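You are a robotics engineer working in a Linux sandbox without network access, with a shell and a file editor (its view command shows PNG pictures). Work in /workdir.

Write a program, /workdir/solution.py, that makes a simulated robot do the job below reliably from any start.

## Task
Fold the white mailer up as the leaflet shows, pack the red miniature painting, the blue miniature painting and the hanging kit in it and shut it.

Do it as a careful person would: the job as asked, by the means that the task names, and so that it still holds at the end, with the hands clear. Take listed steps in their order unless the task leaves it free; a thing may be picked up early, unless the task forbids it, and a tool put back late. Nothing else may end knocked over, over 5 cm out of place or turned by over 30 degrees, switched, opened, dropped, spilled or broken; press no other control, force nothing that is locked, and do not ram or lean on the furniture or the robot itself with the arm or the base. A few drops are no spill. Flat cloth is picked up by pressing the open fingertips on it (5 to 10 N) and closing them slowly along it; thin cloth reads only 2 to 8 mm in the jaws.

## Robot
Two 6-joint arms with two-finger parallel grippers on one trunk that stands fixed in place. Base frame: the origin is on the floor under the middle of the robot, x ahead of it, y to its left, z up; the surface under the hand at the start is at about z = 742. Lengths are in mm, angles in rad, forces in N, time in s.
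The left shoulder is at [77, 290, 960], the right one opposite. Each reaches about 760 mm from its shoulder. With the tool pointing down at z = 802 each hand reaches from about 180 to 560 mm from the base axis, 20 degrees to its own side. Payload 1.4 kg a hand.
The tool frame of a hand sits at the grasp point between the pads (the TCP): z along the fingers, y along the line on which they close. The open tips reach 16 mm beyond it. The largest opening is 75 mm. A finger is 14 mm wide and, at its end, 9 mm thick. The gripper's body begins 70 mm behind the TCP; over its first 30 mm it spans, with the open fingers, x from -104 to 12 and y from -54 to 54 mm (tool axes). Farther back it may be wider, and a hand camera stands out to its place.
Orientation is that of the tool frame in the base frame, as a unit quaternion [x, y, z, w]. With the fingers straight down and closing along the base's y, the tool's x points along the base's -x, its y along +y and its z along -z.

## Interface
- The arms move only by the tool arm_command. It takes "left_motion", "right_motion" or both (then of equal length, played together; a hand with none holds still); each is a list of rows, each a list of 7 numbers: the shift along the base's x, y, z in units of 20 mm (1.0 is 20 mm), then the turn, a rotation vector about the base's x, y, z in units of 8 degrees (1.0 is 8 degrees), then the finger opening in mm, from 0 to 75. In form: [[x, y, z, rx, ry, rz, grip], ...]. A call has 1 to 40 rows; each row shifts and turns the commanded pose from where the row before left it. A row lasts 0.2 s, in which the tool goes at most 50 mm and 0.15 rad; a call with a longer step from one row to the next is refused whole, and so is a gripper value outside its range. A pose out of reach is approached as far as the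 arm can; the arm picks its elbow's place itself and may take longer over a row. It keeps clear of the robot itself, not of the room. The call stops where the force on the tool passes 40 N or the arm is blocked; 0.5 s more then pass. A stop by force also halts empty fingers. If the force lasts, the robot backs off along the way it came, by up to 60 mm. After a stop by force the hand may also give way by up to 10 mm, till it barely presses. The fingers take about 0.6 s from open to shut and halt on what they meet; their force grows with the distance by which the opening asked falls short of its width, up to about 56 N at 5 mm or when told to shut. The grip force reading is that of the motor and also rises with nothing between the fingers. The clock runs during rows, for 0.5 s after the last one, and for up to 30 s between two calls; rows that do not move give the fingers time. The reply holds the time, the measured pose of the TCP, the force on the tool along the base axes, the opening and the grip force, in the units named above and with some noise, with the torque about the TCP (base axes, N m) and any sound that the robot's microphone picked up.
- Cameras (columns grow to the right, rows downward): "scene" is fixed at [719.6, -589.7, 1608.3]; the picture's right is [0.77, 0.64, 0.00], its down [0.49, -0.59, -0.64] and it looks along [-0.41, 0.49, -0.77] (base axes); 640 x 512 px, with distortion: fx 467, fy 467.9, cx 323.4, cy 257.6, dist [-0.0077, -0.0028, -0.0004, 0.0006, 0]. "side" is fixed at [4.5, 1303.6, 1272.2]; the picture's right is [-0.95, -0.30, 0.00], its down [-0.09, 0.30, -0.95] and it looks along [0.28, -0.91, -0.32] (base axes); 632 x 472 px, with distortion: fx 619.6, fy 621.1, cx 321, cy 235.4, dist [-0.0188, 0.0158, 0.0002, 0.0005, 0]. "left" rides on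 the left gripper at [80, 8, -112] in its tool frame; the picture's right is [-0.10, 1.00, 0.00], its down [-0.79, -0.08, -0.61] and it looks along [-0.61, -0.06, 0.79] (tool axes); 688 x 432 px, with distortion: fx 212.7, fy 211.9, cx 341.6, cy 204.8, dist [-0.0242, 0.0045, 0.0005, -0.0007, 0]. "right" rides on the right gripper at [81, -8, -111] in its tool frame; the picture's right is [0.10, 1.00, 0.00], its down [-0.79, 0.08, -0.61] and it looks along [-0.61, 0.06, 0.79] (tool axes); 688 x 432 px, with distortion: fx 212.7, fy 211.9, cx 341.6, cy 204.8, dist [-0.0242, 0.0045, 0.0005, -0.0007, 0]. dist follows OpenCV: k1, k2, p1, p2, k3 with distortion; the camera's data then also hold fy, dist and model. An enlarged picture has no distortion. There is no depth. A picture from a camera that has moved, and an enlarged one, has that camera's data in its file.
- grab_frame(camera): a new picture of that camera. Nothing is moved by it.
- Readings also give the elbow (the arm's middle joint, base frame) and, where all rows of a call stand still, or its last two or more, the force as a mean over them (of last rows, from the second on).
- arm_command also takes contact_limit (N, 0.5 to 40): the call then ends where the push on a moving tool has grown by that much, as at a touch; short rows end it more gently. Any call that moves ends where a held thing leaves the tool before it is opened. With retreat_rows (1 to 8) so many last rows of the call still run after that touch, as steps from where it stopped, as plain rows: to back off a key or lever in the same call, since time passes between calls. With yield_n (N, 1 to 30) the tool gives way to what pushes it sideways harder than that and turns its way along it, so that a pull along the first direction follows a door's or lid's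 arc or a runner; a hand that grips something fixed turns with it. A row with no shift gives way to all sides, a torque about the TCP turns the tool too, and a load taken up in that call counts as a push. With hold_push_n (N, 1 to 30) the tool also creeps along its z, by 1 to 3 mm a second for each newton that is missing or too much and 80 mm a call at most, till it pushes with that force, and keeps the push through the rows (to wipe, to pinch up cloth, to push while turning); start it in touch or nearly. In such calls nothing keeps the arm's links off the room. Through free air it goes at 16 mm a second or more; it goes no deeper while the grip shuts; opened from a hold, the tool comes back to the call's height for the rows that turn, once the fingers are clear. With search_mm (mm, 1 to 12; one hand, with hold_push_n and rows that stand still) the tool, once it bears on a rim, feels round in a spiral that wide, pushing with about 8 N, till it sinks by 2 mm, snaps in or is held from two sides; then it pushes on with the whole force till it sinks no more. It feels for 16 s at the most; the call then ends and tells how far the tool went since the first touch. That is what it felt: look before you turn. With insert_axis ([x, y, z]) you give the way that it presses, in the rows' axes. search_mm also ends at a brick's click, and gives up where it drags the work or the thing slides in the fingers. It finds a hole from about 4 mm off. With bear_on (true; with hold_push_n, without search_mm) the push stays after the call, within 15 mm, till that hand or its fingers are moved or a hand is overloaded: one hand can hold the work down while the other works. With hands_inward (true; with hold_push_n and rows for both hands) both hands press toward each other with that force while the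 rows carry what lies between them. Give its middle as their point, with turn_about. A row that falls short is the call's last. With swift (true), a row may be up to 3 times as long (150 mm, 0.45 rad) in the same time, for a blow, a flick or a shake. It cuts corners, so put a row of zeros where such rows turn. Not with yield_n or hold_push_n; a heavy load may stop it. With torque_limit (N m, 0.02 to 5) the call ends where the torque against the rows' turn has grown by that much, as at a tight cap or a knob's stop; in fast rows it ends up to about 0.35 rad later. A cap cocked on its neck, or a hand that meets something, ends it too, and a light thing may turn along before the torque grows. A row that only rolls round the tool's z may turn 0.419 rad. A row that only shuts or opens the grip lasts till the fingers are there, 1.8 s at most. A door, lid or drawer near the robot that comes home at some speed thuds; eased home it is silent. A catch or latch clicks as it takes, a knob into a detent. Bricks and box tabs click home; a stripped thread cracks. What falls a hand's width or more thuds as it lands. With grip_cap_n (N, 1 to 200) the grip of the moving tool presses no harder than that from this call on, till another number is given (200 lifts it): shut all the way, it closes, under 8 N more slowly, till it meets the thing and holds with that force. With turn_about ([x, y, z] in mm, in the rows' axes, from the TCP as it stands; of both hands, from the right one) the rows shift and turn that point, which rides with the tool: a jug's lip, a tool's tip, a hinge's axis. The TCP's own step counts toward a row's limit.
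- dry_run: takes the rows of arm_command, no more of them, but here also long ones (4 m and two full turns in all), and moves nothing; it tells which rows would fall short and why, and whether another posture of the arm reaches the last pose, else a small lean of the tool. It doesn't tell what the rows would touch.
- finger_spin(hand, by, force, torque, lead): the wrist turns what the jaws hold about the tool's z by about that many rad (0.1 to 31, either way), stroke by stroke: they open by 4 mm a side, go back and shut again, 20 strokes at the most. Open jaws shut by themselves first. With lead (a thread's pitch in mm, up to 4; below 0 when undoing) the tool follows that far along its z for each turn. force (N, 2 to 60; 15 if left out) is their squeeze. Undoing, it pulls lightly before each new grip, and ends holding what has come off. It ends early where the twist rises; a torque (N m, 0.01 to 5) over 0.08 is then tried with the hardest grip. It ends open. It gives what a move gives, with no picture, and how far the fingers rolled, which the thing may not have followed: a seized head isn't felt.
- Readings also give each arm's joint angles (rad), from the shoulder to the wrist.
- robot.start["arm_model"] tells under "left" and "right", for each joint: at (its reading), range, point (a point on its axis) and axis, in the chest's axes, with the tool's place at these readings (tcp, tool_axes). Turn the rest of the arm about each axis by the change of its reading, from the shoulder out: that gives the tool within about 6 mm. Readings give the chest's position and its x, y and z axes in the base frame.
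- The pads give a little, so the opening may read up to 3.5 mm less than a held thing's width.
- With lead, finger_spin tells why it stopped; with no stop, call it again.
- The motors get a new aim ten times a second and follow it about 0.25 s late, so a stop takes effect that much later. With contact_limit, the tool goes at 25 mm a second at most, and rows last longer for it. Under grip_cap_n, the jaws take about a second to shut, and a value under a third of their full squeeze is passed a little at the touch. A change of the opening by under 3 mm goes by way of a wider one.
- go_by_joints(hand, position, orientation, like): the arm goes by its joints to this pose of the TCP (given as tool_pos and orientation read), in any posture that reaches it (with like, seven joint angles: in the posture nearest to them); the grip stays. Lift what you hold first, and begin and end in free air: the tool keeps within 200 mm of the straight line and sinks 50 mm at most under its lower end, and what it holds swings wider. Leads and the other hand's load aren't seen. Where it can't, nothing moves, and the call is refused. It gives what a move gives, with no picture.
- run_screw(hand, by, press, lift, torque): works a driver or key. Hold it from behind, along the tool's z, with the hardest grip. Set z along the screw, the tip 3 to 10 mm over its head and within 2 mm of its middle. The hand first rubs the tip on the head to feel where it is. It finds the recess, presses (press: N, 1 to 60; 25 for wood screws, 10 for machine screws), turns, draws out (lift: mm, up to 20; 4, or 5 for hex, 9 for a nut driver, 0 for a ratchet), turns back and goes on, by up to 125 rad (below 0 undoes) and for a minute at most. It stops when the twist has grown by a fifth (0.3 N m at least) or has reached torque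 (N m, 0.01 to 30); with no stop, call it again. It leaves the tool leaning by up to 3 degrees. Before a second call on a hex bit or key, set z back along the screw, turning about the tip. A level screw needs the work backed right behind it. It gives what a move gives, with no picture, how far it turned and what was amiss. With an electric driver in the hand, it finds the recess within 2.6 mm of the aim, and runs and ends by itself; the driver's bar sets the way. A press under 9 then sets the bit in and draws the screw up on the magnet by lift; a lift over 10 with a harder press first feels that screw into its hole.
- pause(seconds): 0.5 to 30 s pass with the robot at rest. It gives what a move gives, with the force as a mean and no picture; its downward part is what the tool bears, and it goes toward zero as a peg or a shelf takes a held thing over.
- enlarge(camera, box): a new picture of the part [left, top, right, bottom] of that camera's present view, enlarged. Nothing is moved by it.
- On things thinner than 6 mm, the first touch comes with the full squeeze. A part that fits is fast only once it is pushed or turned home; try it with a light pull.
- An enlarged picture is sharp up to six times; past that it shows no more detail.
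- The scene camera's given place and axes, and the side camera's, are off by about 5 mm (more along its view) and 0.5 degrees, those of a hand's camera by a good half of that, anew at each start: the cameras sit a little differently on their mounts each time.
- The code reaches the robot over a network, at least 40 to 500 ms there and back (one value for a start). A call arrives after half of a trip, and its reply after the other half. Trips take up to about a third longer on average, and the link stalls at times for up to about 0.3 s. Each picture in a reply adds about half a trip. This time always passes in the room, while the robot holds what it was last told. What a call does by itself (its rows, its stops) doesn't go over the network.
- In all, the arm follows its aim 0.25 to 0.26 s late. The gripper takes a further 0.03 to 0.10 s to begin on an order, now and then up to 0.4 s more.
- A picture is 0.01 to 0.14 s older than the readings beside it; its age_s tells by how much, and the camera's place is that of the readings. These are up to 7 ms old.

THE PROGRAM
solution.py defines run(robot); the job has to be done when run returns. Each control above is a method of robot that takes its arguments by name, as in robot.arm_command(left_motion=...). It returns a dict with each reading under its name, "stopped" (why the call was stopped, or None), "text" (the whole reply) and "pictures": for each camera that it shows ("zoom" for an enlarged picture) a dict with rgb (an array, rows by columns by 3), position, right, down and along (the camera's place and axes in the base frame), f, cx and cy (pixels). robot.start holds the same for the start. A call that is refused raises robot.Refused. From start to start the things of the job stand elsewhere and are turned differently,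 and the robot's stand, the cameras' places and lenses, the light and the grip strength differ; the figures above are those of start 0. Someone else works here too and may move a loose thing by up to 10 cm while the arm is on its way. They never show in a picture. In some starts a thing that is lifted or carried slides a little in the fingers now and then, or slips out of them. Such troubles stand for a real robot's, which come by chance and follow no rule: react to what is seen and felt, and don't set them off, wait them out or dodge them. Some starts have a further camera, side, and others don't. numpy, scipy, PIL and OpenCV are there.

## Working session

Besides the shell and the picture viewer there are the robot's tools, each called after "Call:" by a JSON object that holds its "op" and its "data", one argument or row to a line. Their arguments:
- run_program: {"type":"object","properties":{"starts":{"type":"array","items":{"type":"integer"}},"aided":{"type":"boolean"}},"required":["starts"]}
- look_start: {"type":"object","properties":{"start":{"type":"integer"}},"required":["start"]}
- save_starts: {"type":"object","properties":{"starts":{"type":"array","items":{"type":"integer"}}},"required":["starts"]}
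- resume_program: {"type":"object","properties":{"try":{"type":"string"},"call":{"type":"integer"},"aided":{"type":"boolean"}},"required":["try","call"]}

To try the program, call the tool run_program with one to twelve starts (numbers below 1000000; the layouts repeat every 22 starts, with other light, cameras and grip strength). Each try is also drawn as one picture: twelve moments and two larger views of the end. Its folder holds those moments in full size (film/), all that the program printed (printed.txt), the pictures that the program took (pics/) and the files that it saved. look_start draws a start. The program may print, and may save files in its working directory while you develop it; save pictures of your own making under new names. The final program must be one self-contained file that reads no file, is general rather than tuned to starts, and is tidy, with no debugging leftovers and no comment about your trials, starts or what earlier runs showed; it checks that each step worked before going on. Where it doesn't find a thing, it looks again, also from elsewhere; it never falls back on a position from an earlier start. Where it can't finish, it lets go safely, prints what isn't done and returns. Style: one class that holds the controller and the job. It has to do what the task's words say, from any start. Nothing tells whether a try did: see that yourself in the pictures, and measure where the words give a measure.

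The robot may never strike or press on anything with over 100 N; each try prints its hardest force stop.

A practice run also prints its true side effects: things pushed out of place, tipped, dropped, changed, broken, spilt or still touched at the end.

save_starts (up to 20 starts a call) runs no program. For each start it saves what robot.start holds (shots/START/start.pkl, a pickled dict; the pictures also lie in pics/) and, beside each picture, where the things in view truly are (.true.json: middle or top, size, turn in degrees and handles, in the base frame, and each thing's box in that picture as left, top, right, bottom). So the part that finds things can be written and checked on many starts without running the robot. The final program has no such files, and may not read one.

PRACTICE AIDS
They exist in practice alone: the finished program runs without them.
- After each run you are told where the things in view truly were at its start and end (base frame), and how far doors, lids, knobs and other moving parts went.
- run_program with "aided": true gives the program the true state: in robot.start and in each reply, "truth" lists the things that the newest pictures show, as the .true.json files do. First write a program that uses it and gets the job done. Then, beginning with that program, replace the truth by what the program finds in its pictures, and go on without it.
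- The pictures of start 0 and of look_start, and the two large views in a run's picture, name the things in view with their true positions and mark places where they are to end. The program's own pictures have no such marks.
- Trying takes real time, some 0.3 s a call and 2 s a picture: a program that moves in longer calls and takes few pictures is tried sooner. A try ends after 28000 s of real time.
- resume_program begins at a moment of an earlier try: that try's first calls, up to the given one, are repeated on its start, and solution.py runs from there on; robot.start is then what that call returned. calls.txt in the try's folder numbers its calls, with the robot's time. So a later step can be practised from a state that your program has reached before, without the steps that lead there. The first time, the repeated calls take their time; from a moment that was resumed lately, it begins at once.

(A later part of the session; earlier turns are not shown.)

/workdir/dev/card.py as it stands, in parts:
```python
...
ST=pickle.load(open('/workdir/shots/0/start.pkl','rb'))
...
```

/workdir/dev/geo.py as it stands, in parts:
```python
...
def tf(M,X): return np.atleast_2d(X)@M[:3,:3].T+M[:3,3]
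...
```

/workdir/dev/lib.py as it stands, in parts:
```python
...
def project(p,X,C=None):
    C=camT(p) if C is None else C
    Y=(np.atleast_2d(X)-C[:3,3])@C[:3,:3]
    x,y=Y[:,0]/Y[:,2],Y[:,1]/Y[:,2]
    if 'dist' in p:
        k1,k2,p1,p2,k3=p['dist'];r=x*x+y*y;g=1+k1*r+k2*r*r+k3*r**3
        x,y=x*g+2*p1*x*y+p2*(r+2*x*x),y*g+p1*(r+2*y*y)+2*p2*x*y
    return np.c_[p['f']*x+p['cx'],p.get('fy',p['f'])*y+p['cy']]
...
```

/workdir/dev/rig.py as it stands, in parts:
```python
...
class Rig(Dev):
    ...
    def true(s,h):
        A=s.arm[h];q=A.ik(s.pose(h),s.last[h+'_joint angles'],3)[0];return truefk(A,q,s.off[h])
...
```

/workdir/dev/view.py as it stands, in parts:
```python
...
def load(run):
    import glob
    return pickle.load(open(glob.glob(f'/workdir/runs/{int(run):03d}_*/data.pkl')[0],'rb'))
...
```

View /workdir/start0/pics/000_scene.png

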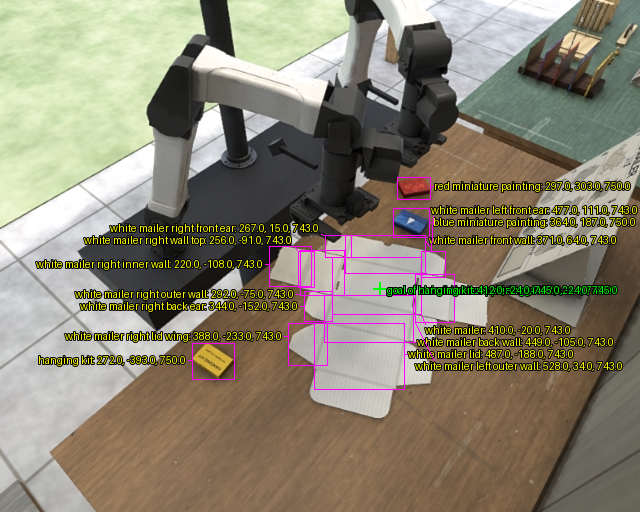

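```bash
cd /workdir; cat dev/t6.py dev/t7.py dev/t9.py; ls pics; ls shots/0 shots/0/pics; cat shots/0/pics/*scene*.true.json | head -c 4000
```

```text
from view import *
from geo import *
np.set_printoptions(precision=2)
out=pickle.load(open('/tmp/cal2.pkl','rb'))
def grav(A,q):
    M,J,P=A.fk(q,True);g=np.array([0,0,-1.]);c=M[:3,3]-M[:3,2]*110-M[:3,0]*44
    return np.array([J[3:,j]@(np.cross(c-P[j],g)*1.+(j<3)*np.cross(P[3]-P[j],g)*1.+(j<2)*np.cross(P[2]-P[j],g)*1.3) for j in range(6)])/100
for s in out:
  st=pickle.load(open(f'../shots/{s}/start.pkl','rb'))
  for h in('left','right'):
    A=Arm(st['arm_model'][h],np.array(st['chest position']))
    R=[r for r in out[s] if r['h']==h and r['e']<.3 and r['n']>90]
    ms=[np.linalg.inv(r['Tl'])@r['C0'] for r in R];mount=T(Rot.from_matrix([m[:3,:3] for m in ms]).mean().as_matrix(),np.mean([m[:3,3] for m in ms],0));mi=np.linalg.inv(mount)
    Q=[A.ik(r['C0']@mi,r['q'])[0] for r in R];TAU=[grav(A,q) for q in Q]
    DIR=[np.sign(Q[i]-Q[i-1])[A.J]*(i>0) for i in range(len(Q))]
    groups=dict(off=(6,2),cam=(6,None),sag=(6,1),base=(6,None),lash=(6,.5),dir=(6,.5),scale=(6,1))
    for use in('off cam','off cam sag','off cam sag base','off cam sag base lash','off cam sag base dir','off cam sag base scale'):
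        use=use.split()
        def f(x):
            v={k:np.zeros(6) for k in groups};v.update({k:x[6*i:6*i+6] for i,k in enumerate(use)});e=[]
            for r,q,tau,dr in zip(R,Q,TAU,DIR):
                qq=q.copy();qq[A.J]+=np.radians(v['off']+v['sag']*tau+v['lash']*np.tanh(tau/.1)+v['dir']*dr+v['scale']*(q-A.at)[A.J])
                B=T(np.eye(3),[400,0,742])@T(rv(np.radians(v['base'][:3])),v['base'][3:])@T(np.eye(3),[-400,0,-742])
                E1=B@A.fk(qq)@mount@T(rv(np.radians(v['cam'][:3])),v['cam'][3:])@mi;E2=r['C']@mi
                e+=[*(E1[:3,3]-E2[:3,3]),*(3*np.degrees(logR(E1[:3,:3]@E2[:3,:3].T)))]
            return np.r_[e,x*0.2]
        n=6*len(use);r=least_squares(f,np.zeros(n),loss='soft_l1');e=r.fun[:-n].reshape(-1,6)
        print(s,h,len(R),use[-1],'rms',e.std(0)/[1,1,1,3,3,3],r.x[-6:] if len(use)!=4 else r.x)
from view import *
from rig import *
np.set_printoptions(precision=2)
out=pickle.load(open('/tmp/cal2.pkl','rb'))
for s in out:
  st=pickle.load(open(f'../shots/{s}/start.pkl','rb'));cal={}
  for h in('left','right'):
    A=Arm(st['arm_model'][h],np.array(st['chest position']))
    R=[r for r in out[s] if r['h']==h and r['e']<.3 and r['n']>90]
    ms=[np.linalg.inv(r['Tl'])@r['C0'] for r in R];mount=T(Rot.from_matrix([m[:3,:3] for m in ms]).mean().as_matrix(),np.mean([m[:3,3] for m in ms],0));mi=np.linalg.inv(mount)
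    Q=[A.ik(r['C0']@mi,r['q'])[0] for r in R];TAU=[grav(A,q) for q in Q]
    def f(x):
        e=[]
        for r,q,tau in zip(R,Q,TAU):
            E1=truefk(A,q,x,tau)@mount@T(rv(np.radians(x[6:9])),x[9:12])@mi;E2=r['C']@mi
            e+=[*(E1[:3,3]-E2[:3,3]),*(4*np.degrees(logR(E1[:3,:3]@E2[:3,:3].T)))]
        return np.r_[np.array(e)/.5,x/np.r_[[1.5]*6,[.3]*3,[2.5]*3,[.6]*6,[.7]*3,[4]*3]]
    r=least_squares(f,np.zeros(24));cal[h]=r.x;cal['mount'+h]=mount;print(r.x)
  pickle.dump(cal,open(f'cal{s}.pkl','wb'))
from rig import *
from view import *
def rect(p,z=742.3,x=(150,800),y=(-550,550),s=1.0,C=None):
    xs=np.arange(x[1],x[0],-1/s);ys=np.arange(y[1],y[0],-1/s);Y,X=np.meshgrid(ys,xs)
    P=np.c_[X.ravel(),Y.ravel(),np.full(X.size,z)];u=project(p,P,C).astype(np.float32)
    C=camT(p) if C is None else C
    u[((P-C[:3,3])@C[:3,2])<30]=-9
    return cv2.remap(p['rgb'],u[:,0].reshape(X.shape),u[:,1].reshape(X.shape),cv2.INTER_LINEAR)
if __name__=='__main__':
    ims=[]
    for s in sys.argv[1:]:
        st=pickle.load(open(f'/workdir/shots/{s}/start.pkl','rb'))
        im=rect(st['pictures']['scene'])
        for x in range(200,800,100): cv2.line(im,(0,800-x),(1100,800-x),(0,255,0),1)
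        cv2.line(im,(550,0),(550,650),(0,255,0),1)
        ims.append(im)
    sheet(ims,4,480,labels=sys.argv[1:])
shots/0:
pics
start.pkl

shots/0/pics:
000_left.json
000_left.png
000_left.true.json
000_right.json
000_right.png
000_right.true.json
000_scene.json
000_scene.png
000_scene.true.json
000_side.json
000_side.png
000_side.true.json
{"time_s": 0.0, "things": [{"name": "white mailer", "centre": [410.0, -20.0, 743.0], "size": [186.0, 113.0, 3.0], "yaw": -155.0, "tilt": 0, "foot_top_z": [742.0, 745.0], "box": [332, 257, 421, 314]}, {"name": "red miniature painting", "centre": [297.0, 303.0, 750.0], "size": [75.0, 52.0, 16.0], "yaw": -125.0, "tilt": 0, "foot_top_z": [742.0, 758.0], "box": [397, 177, 430, 199]}, {"name": "white mailer inside", "top": [412.0, -24.0, 745.0], "size": [142.0, 86.0], "yaw": -155.0}, {"name": "blue miniature painting", "centre": [364.0, 187.0, 750.0], "size": [75.0, 52.0, 16.0], "yaw": -174.0, "tilt": 0, "foot_top_z": [742.0, 758.0], "box": [393, 208, 429, 237]}, {"name": "hanging kit", "centre": [272.0, -393.0, 750.0], "size": [70.0, 44.0, 16.0], "yaw": -174.0, "tilt": 0, "foot_top_z": [742.0, 758.0], "box": [192, 343, 234, 379]}, {"name": "white mailer right back ear", "centre": [344.0, -152.0, 743.0], "handles": [[325.0, -156.0, 743.0]], "moves": "turns", "axis": [-0.42, 0.91, 0.0], "pivot": [368.0, -143.0, 743.0], "now": 0.0, "shut_open": [90.0, 0.0], "box": [304, 291, 332, 321]}, {"name": "white mailer right outer wall", "centre": [292.0, -75.0, 743.0], "moves": "turns", "axis": [-0.42, 0.91, 0.0], "pivot": [325.0, -59.0, 743.0], "now": -0.0, "shut_open": [90.0, 0.0], "box": [300, 250, 344, 295]}, {"name": "white mailer right wall top", "centre": [256.0, -91.0, 743.0], "moves": "turns", "axis": [-0.42, 0.91, 0.0], "pivot": [259.0, -90.0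, 743.0], "now": 0.0, "shut_open": [90.0, 0.0], "box": [298, 251, 314, 287]}, {"name": "white mailer front wall", "centre": [371.0, 64.0, 743.0], "moves": "turns", "axis": [0.91, 0.42, 0.0], "pivot": [387.0, 31.0, 743.0], "now": 0.0, "shut_open": [90.0, 0.0], "box": [345, 235, 425, 273]}, {"name": "white mailer right inner wall", "centre": [220.0, -108.0, 743.0], "handles": [[195.0, -120.0, 743.0]], "moves": "turns", "axis": [-0.42, 0.91, 0.0], "pivot": [253.0, -93.0, 743.0], "now": 0.0, "shut_open": [90.0, 0.0], "box": [269, 246, 311, 286]}, {"name": "white mailer right front ear", "centre": [267.0, 15.0, 743.0], "handles": [[251.0, 3.0, 743.0]], "moves": "turns", "axis": [-0.42, 0.91, 0.0], "pivot": [289.0, 27.0, 743.0], "now": -0.0, "shut_open": [90.0, 0.0], "box": [325, 235, 351, 257]}, {"name": "white mailer right lid wing", "centre": [388.0, -233.0, 743.0], "handles": [[366.0, -255.0, 743.0]], "moves": "turns", "axis": [-0.42, 0.91, 0.0], "pivot": [412.0, -221.0, 743.0], "now": 0.0, "shut_open": [90.0, 0.0], "box": [288, 323, 327, 365]}, {"name": "white mailer back wall", "centre": [449.0, -105.0, 743.0], "moves": "turns", "axis": [-0.91, -0.42, 0.0], "pivot": [434.0, -72.0, 743.0], "now": -0.0, "shut_open": [90.0, 0.0], "box": [324, 295, 413, 342]}, {"name": "white mailer left front ear", "centre": [477.0, 111.0, 743.0], "handles": [[496.0, 116.0, 743.0]], "moves": "turns", "axis": [0.42, -0.91, 0.0], "pivot": [453.0, 102.0, 743.0], "now": -0.0, "shut_open": [90.0, 0.0], "box": [421, 251, 445, 277]}, {"name": "white mailer lid", "centre": [487.0, -188.0, 743.0], "moves": "turns", "axis": [-0.91, -0.42, 0.0], "pivot": [464.0, -138.0, 743.0], "now": -0.0, "shut_open": [90.0, 0.0], "box": [314, 323, 404, 389]}, {"name": "white mailer left outer wall", "centre": [528.0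, 34.0, 743.0], "moves": "turns", "axis": [0.42, -0.91, 0.0], "pivot": [495.0, 19.0, 743.0], "now": -0.0, "shut_open": [90.0, 0.0], "box": [415, 274, 454, 322]}]}
```

```bash
cd /workdir; cat > /tmp/l.py <<'E'
import json,glob
for s in range(22):
    th={}
    for f in glob.glob(f'shots/{s}/pics/*.true.json'):
        for t in json.load(open(f))['things']: th[t['name']]=t
    f=lambda n:(f"{th[n]['centre'][0]:.0f},{th[n]['centre'][1]:.0f},{th[n]['yaw']:.0f}" if n in th else '-')
    print(s,*[f'{f(n):>16}' for n in('white mailer','red miniature painting','blue miniature painting','hanging kit')],[ (n,t.get('centre')) for n,t in th.items() if 'mailer' not in n and 'painting' not in n and 'kit' not in n], len(glob.glob(f'shots/{s}/pics/*side.png')))
E
python3 /tmp/l.py; cd dev; python3 t9.py 0 1 2 3 4 5 6 7 8 9 10 11 12 13 14 15 16 17 18 19 20 21
```

```text
0     410,-20,-155     297,303,-125     364,187,-174    272,-393,-174 [] 1
1      373,16,-101       353,446,94      550,308,-60    497,-234,-132 [] 1
2      421,-37,-51      351,449,153      391,265,-55    412,-292,-116 [] 1
3       451,-122,8       491,376,78        365,279,0      276,-240,81 [] 1
4       469,-7,-89     316,238,-133       259,93,147     468,-373,128 [] 1
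5     412,-175,-17      326,268,-19       497,276,48      364,-471,35 [] 1
6      425,-86,-87       455,335,65       335,282,-1     248,-191,111 [] 1
7     417,-31,-146      297,403,-43       377,242,18      242,-261,58 [] 1
8      463,11,-139     361,188,-156      414,344,168    412,-268,-175 [] 1
9      394,-39,-98     301,309,-129      515,248,117     322,-480,164 [] 1
10     415,164,-131     348,385,-162      232,307,-86    310,-131,-118 [] 1
11      418,12,-104     507,312,-134      572,193,-17     402,-290,174 [] 1
12       367,-36,54       363,253,96      252,287,-49    329,-293,-129 [] 1
13     454,-42,-140     376,194,-131       357,354,66     377,-231,-50 [] 1
14       402,118,-8       232,322,52      287,458,173     536,-91,-107 [] 1
15      415,-68,-68     463,156,-101       424,258,75     485,-463,-36 [] 1
16     402,-49,-135      449,318,-33        315,251,2      384,-348,81 [] 1
17       456,80,-29     352,419,-137      466,361,-19      458,-335,44 [] 1
18        413,9,-85      258,377,145      290,258,162     423,-422,-80 [] 1
19     489,-56,-124      448,184,155        528,294,8     430,-381,102 [] 1
20     463,-53,-119      303,219,108       277,378,79     255,-371,-37 [] 1
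21      391,-56,-76      299,245,-73        521,195,3     399,-405,133 [] 1
```

View /tmp/v.png

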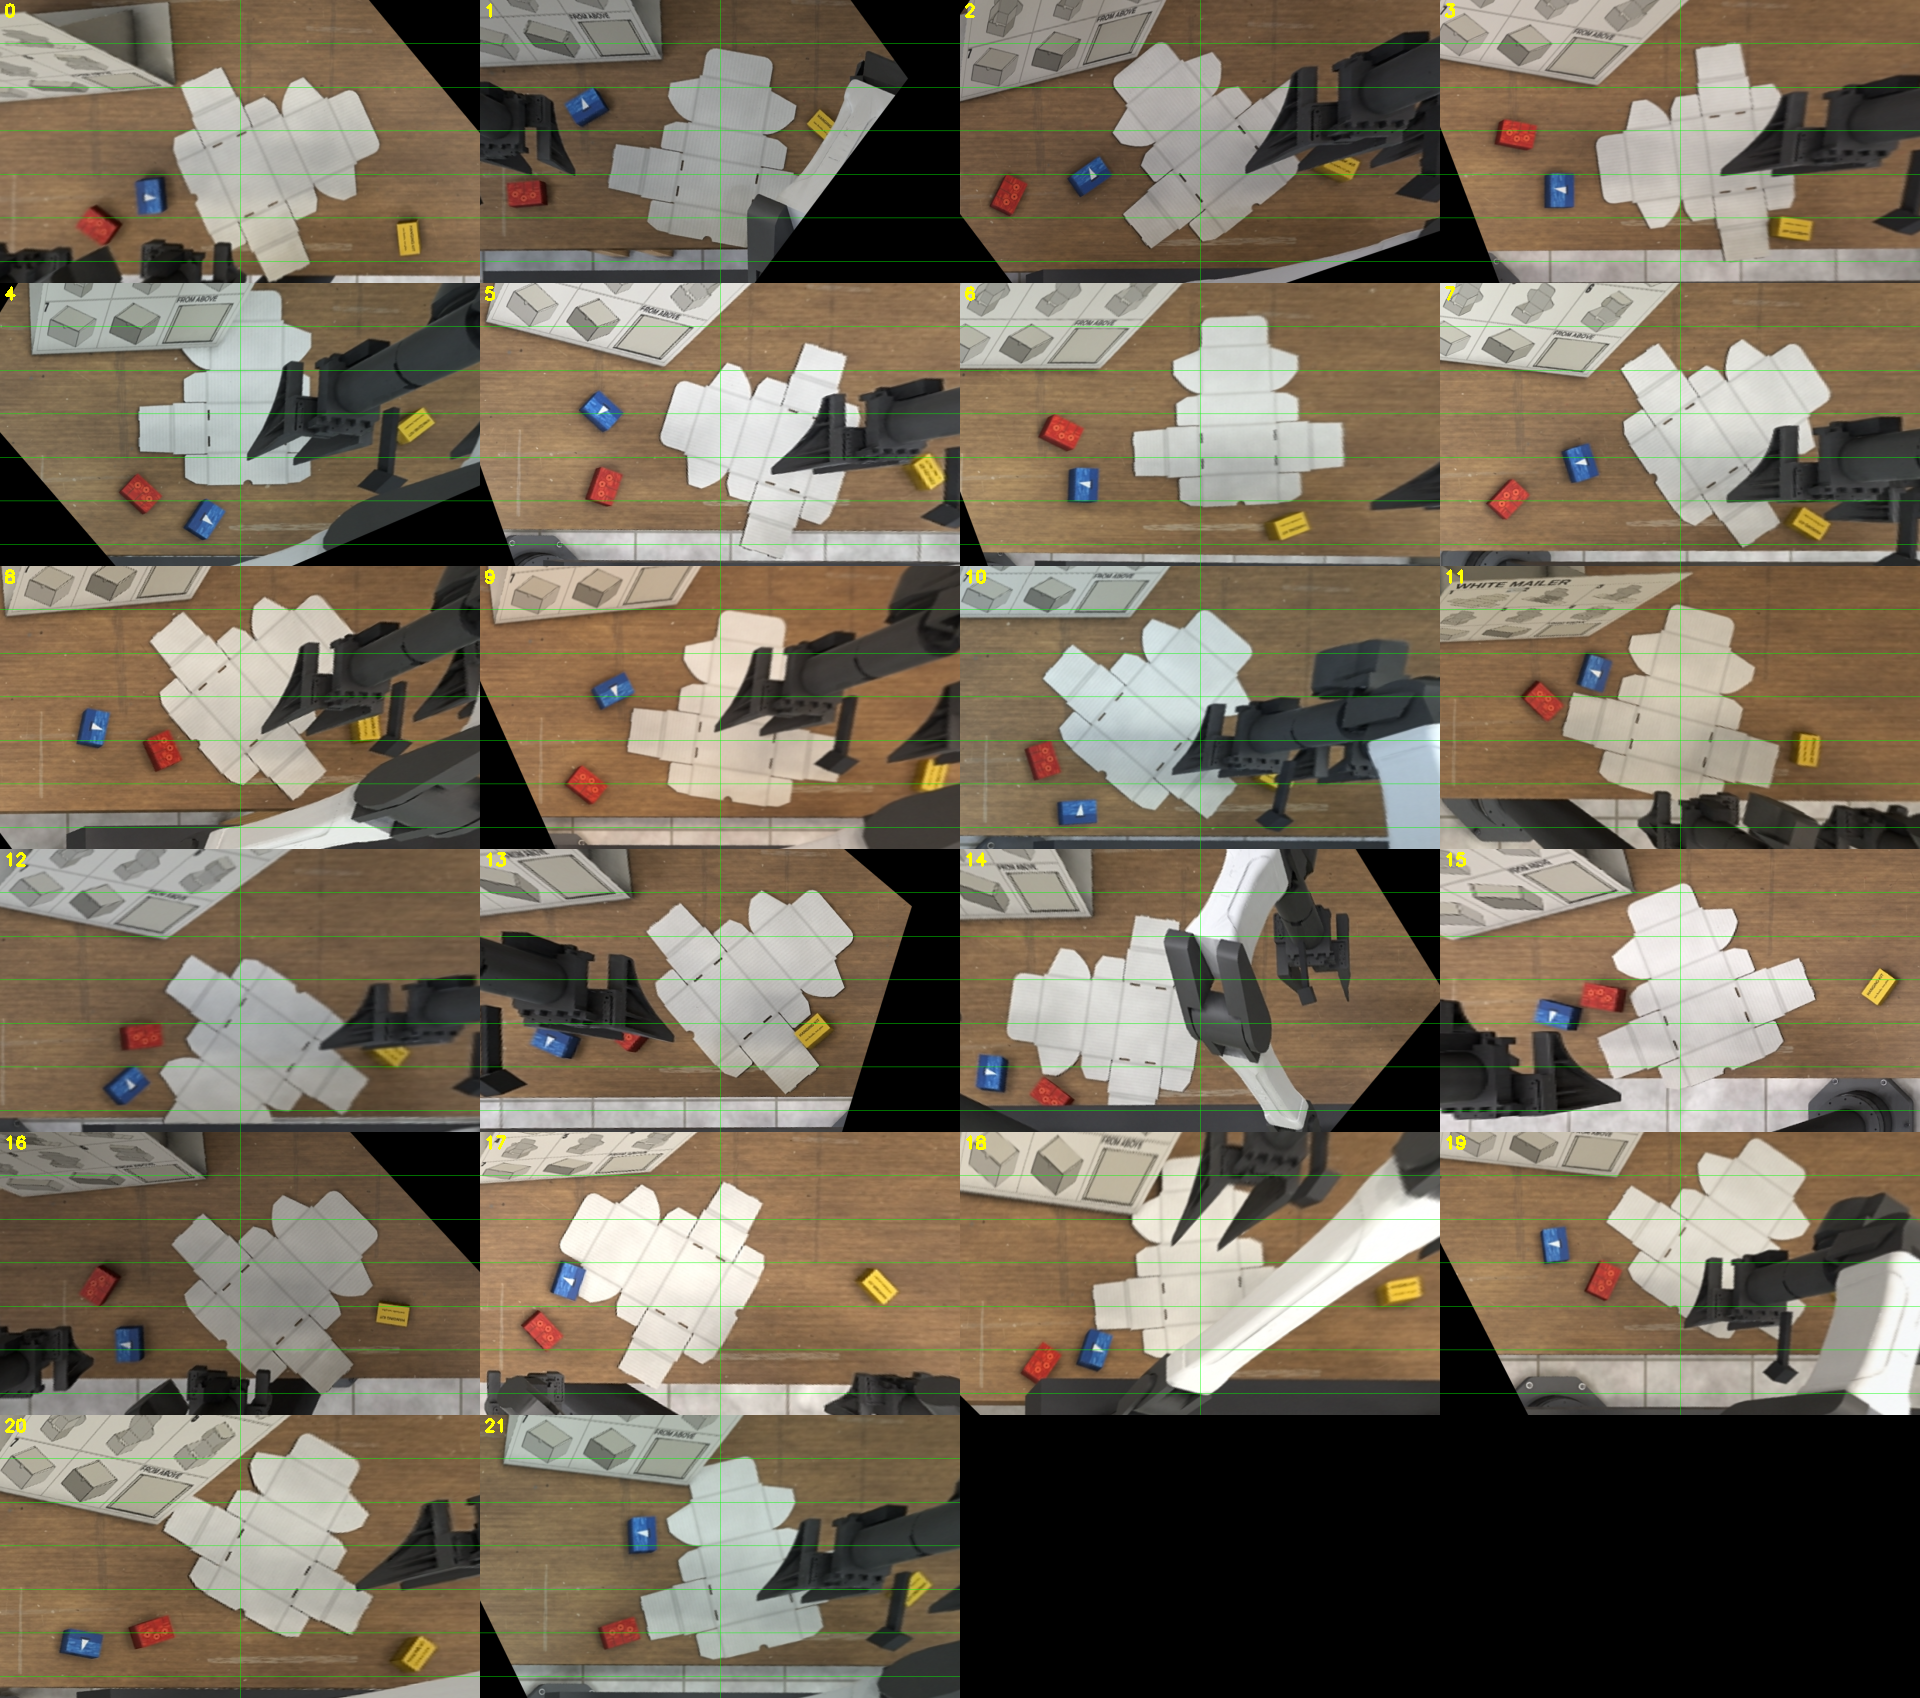

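```bash
cd /workdir/dev; cat > /tmp/c.py <<'E'
import sys; sys.path.insert(0,'/workdir/dev')
from card import *
import json,glob
np.set_printoptions(precision=2)
for s in range(0,40):
    st=pickle.load(open(f'/workdir/shots/{s}/start.pkl','rb'))
    th={}
    for f in glob.glob(f'/workdir/shots/{s}/pics/*.true.json'):
        for t in json.load(open(f))['things']: th[t['name']]=t
    m=th['white mailer'];M=T(Rz(m['yaw']),[*m['centre'][:2],745])
    g=np.array([(x,y,0) for x in range(-80,81,8) for y in range(-110,280,8)])
    w=np.array([(x,y,742) for x in range(300,600,8) for y in range(-500,500,8)])
    out=[]
    for c in('scene','left','right'):
        p=st['pictures'][c];im=p['rgb'].astype(float)
        def val(X):
            u=project(p,X).round().astype(int);ok=(u[:,0]>=0)&(u[:,0]<im.shape[1])&(u[:,1]>=0)&(u[:,1]<im.shape[0])&((X-p['position'])@p['along']>50)
            return im[u[ok,1],u[ok,0]]
        a=val(tf(M,g));b=val(w)
        ch=lambda v:(v[:,0]-v[:,2])/(v.sum(1)+10)
        a=a[(a[:,2]>100)];b=b[ch(b)>.09]
        if len(a)>20 and len(b)>20: out.append(f"{c[0]} card {np.median(ch(a)):5.2f} B{np.median(a[:,2]):3.0f} wood {np.percentile(ch(b),20):.2f} {np.median(ch(b)):.2f} B{np.median(b[:,2]):3.0f}")
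    if s%2==0 or s==9:print(s,m['foot_top_z'][0],' | '.join(out))
print(ST['arm_model']['right']['range'])
for s in range(0,40,3):
    st=pickle.load(open(f'/workdir/shots/{s}/start.pkl','rb'));print(s,st['left_tool_pos'],st['left_orientation'],st['right_tool_pos'],st['right_orientation'],st['chest position'],list(st['pictures']))
E
python3 /tmp/c.py; cat t5.py
```

```text
0 742.0 s card  0.01 B180 wood 0.15 0.16 B 79 | l card -0.01 B181 wood 0.15 0.16 B 73 | r card  0.01 B209 wood 0.16 0.17 B 85
2 742.0 s card  0.01 B160 wood 0.17 0.18 B 58 | l card -0.03 B183 wood 0.13 0.14 B 68 | r card  0.01 B206 wood 0.15 0.17 B 82
4 742.0 s card -0.01 B198 wood 0.14 0.15 B 76 | l card  0.00 B255 wood 0.14 0.15 B110 | r card -0.01 B229 wood 0.14 0.15 B 93
6 742.0 s card  0.00 B206 wood 0.16 0.17 B 79 | l card  0.00 B241 wood 0.15 0.16 B101 | r card  0.02 B232 wood 0.18 0.19 B 91
8 742.0 s card  0.03 B189 wood 0.19 0.20 B 72 | l card  0.05 B189 wood 0.20 0.21 B 70 | r card  0.03 B200 wood 0.18 0.19 B 74
9 742.0 s card  0.06 B183 wood 0.21 0.22 B 73 | l card  0.04 B207 wood 0.20 0.21 B 85 | r card  0.03 B192 wood 0.19 0.20 B 74
10 742.0 s card -0.02 B212 wood 0.13 0.13 B 81 | l card -0.01 B205 wood 0.15 0.16 B 78 | r card -0.03 B225 wood 0.13 0.14 B 81
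12 742.0 s card  0.00 B164 wood 0.15 0.16 B 70 | l card  0.01 B172 wood 0.15 0.16 B 71 | r card  0.02 B168 wood 0.16 0.17 B 67
14 742.0 s card  0.01 B207 wood 0.16 0.17 B 75 | l card  0.04 B202 wood 0.20 0.21 B 71 | r card  0.01 B189 wood 0.17 0.18 B 68
16 742.0 s card  0.02 B137 wood 0.16 0.17 B 55 | l card -0.01 B184 wood 0.13 0.14 B 74 | r card  0.02 B195 wood 0.17 0.18 B 77
18 742.0 s card  0.03 B203 wood 0.19 0.20 B 75 | l card  0.02 B227 wood 0.17 0.18 B 88 | r card  0.02 B232 wood 0.17 0.18 B 89
20 742.0 s card  0.02 B182 wood 0.18 0.19 B 69 | l card  0.02 B223 wood 0.17 0.18 B 92 | r card  0.00 B201 wood 0.16 0.16 B 78
22 742.0 s card  0.00 B179 wood 0.14 0.15 B 74 | l card  0.01 B197 wood 0.16 0.17 B 77 | r card  0.02 B190 wood 0.18 0.18 B 73
24 742.0 s card  0.03 B170 wood 0.18 0.18 B 66 | l card  0.02 B174 wood 0.18 0.19 B 63 | r card  0.04 B181 wood 0.20 0.21 B 67
26 742.0 s card  0.01 B204 wood 0.17 0.18 B 75 | l card  0.01 B187 wood 0.16 0.17 B 72 | r card -0.01 B229 wood 0.14 0.15 B 88
28 742.0 s card  0.03 B195 wood 0.19 0.20 B 75 | l card  0.01 B240 wood 0.16 0.17 B101 | r card  0.00 B218 wood 0.15 0.16 B 84
30 742.0 s card  0.01 B213 wood 0.17 0.18 B 80 | l card  0.03 B206 wood 0.18 0.19 B 83 | r card  0.04 B215 wood 0.19 0.21 B 82
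32 742.0 s card  0.04 B210 wood 0.20 0.21 B 78 | l card  0.03 B221 wood 0.19 0.20 B 85 | r card  0.03 B188 wood 0.20 0.21 B 67
34 742.0 s card  0.01 B213 wood 0.16 0.17 B 92 | l card  0.02 B196 wood 0.17 0.18 B 83 | r card  0.03 B204 wood 0.18 0.19 B 89
36 742.0 s card -0.01 B202 wood 0.15 0.16 B 72 | l card  0.01 B214 wood 0.17 0.18 B 75 | r card -0.00 B220 wood 0.15 0.16 B 80
38 742.0 s card  0.01 B208 wood 0.16 0.17 B 83 | l card  0.02 B202 wood 0.17 0.18 B 80 | r card  0.01 B209 wood 0.16 0.17 B 82
[[-2.58309, 3.01942], [-1.53589, 2.05949], [0.0, 0.0], [0.03491, 3.05433], [-1.53589, 1.53589], [0.03491, 3.10669], [-2.05949, 2.05949]]
0 [313.5, 116.2, 975.4] [0.0, 1.0, -0.004, 0.001] [313.9, -120.3, 978.1] [0.0, 1.0, 0.001, 0.007] [0.0, -0.0, 959.7] ['scene', 'right', 'left', 'side']
3 [356.8, 164.4, 955.4] [0.0, 1.0, 0.003, -0.008] [312.8, -120.9, 999.2] [0.0, 1.0, 0.009, 0.006] [-0.0, 0.1, 960.1] ['scene', 'right', 'left', 'side']
6 [251.2, 105.0, 1018.0] [0.002, 1.0, -0.003, -0.001] [257.5, -88.1, 1001.5] [-0.001, 1.0, 0.004, 0.0] [0.0, 0.0, 960.0] ['scene', 'right', 'left', 'side']
9 [357.6, 167.2, 954.7] [0.0, 1.0, -0.003, 0.001] [306.6, -131.3, 954.6] [-0.001, 1.0, 0.005, 0.001] [-0.0, -0.1, 960.1] ['scene', 'right', 'left', 'side']
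12 [301.3, 143.1, 981.8] [0.001, 1.0, -0.003, -0.001] [259.2, -86.9, 1021.7] [0.0, 1.0, 0.01, 0.004] [0.0, -0.2, 959.9] ['scene', 'right', 'left', 'side']
15 [327.8, 75.3, 953.3] [0.0, 1.0, 0.0, 0.004] [281.2, -180.5, 1020.5] [0.002, 1.0, 0.003, 0.001] [-0.0, 0.2, 960.1] ['scene', 'right', 'left', 'side']
18 [332.6, 220.7, 954.0] [-0.001, 1.0, 0.001, 0.011] [317.6, -102.9, 954.6] [-0.002, 1.0, -0.001, 0.001] [-0.2, 0.1, 960.0] ['scene', 'right', 'left', 'side']
21 [317.7, 102.7, 954.8] [0.002, 1.0, -0.004, 0.001] [293.4, -152.8, 983.8] [0.001, 1.0, -0.003, -0.011] [0.1, -0.1, 960.2] ['scene', 'right', 'left', 'side']
24 [273.8, 190.8, 1017.1] [0.0, 1.0, -0.003, -0.001] [266.3, -57.0, 955.2] [0.0, 1.0, 0.005, -0.001] [0.1, -0.0, 959.9] ['scene', 'right', 'left', 'side']
27 [320.4, 95.9, 955.2] [0.001, 1.0, -0.005, 0.003] [276.7, -186.7, 1010.4] [0.001, 1.0, 0.002, -0.002] [0.1, -0.0, 960.0] ['scene', 'right', 'left', 'side']
30 [299.9, 147.1, 1022.9] [0.0, 1.0, -0.003, 0.001] [325.0, -83.6, 954.4] [-0.001, 1.0, -0.001, 0.005] [-0.2, -0.1, 960.0] ['scene', 'right', 'left', 'side']
33 [306.8, 550.6, 955.6] [-0.001, 1.0, 0.011, 0.0] [321.5, -80.8, 954.7] [0.0, 1.0, -0.009, -0.008] [0.0, 0.2, 959.9] ['scene', 'right', 'left', 'side']
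36 [242.6, 309.9, 1019.6] [0.004, 1.0, -0.004, 0.002] [310.4, -365.6, 948.7] [0.002, 1.0, -0.009, -0.004] [-0.0, -0.3, 960.2] ['scene', 'right', 'left', 'side']
39 [316.2, 238.1, 1019.1] [0.0, 1.0, 0.001, 0.003] [272.4, -16.4, 954.5] [-0.001, 1.0, 0.004, 0.0] [-0.0, 0.1, 959.9] ['scene', 'right', 'left', 'side']
from view import *
from geo import *
np.set_printoptions(precision=2)
out={}
for s,c,yaw in((33,[418,12,742.3],-104),(37,[415,-68,742.3],-68)):
    D=pickle.load(open(f'../runs/007_start{s}/data.pkl','rb'));st=pickle.load(open(f'../shots/{s}/start.pkl','rb'))
    M=T(Rz(yaw),c);res=[]
    for p in D['pics']:
        if p['tag']!='view':continue
        C,n,e,obs=fit_cam(p,M);h=p['cam'];S=p['state']
        Tl=T(Rot.from_quat(S[h+'_orientation']).as_matrix(),S[h+'_tool_pos'])
        res.append(dict(h=h,q=np.array(S[h+'_joint angles']),C=C,C0=camT(p),Tl=Tl,n=n,e=e,F=S[h+'_ft_force']))
    out[s]=res;print(s,[(r['n'],round(r['e'],2)) for r in res if r['e']>.22 or r['n']<100])
    for h in('left','right'):
        m=np.array([np.r_[(np.linalg.inv(r['Tl'])@r['C0'])[:3,3],np.degrees(logR((np.linalg.inv(r['Tl'])@r['C0'])[:3,:3]))] for r in res if r['h']==h]);print(m.mean(0),m.std(0))
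pickle.dump(out,open('/tmp/cal2.pkl','wb'))
sheet([p['rgb'] for p in D['pics'] if p['tag']=='tips'],3,500)
```

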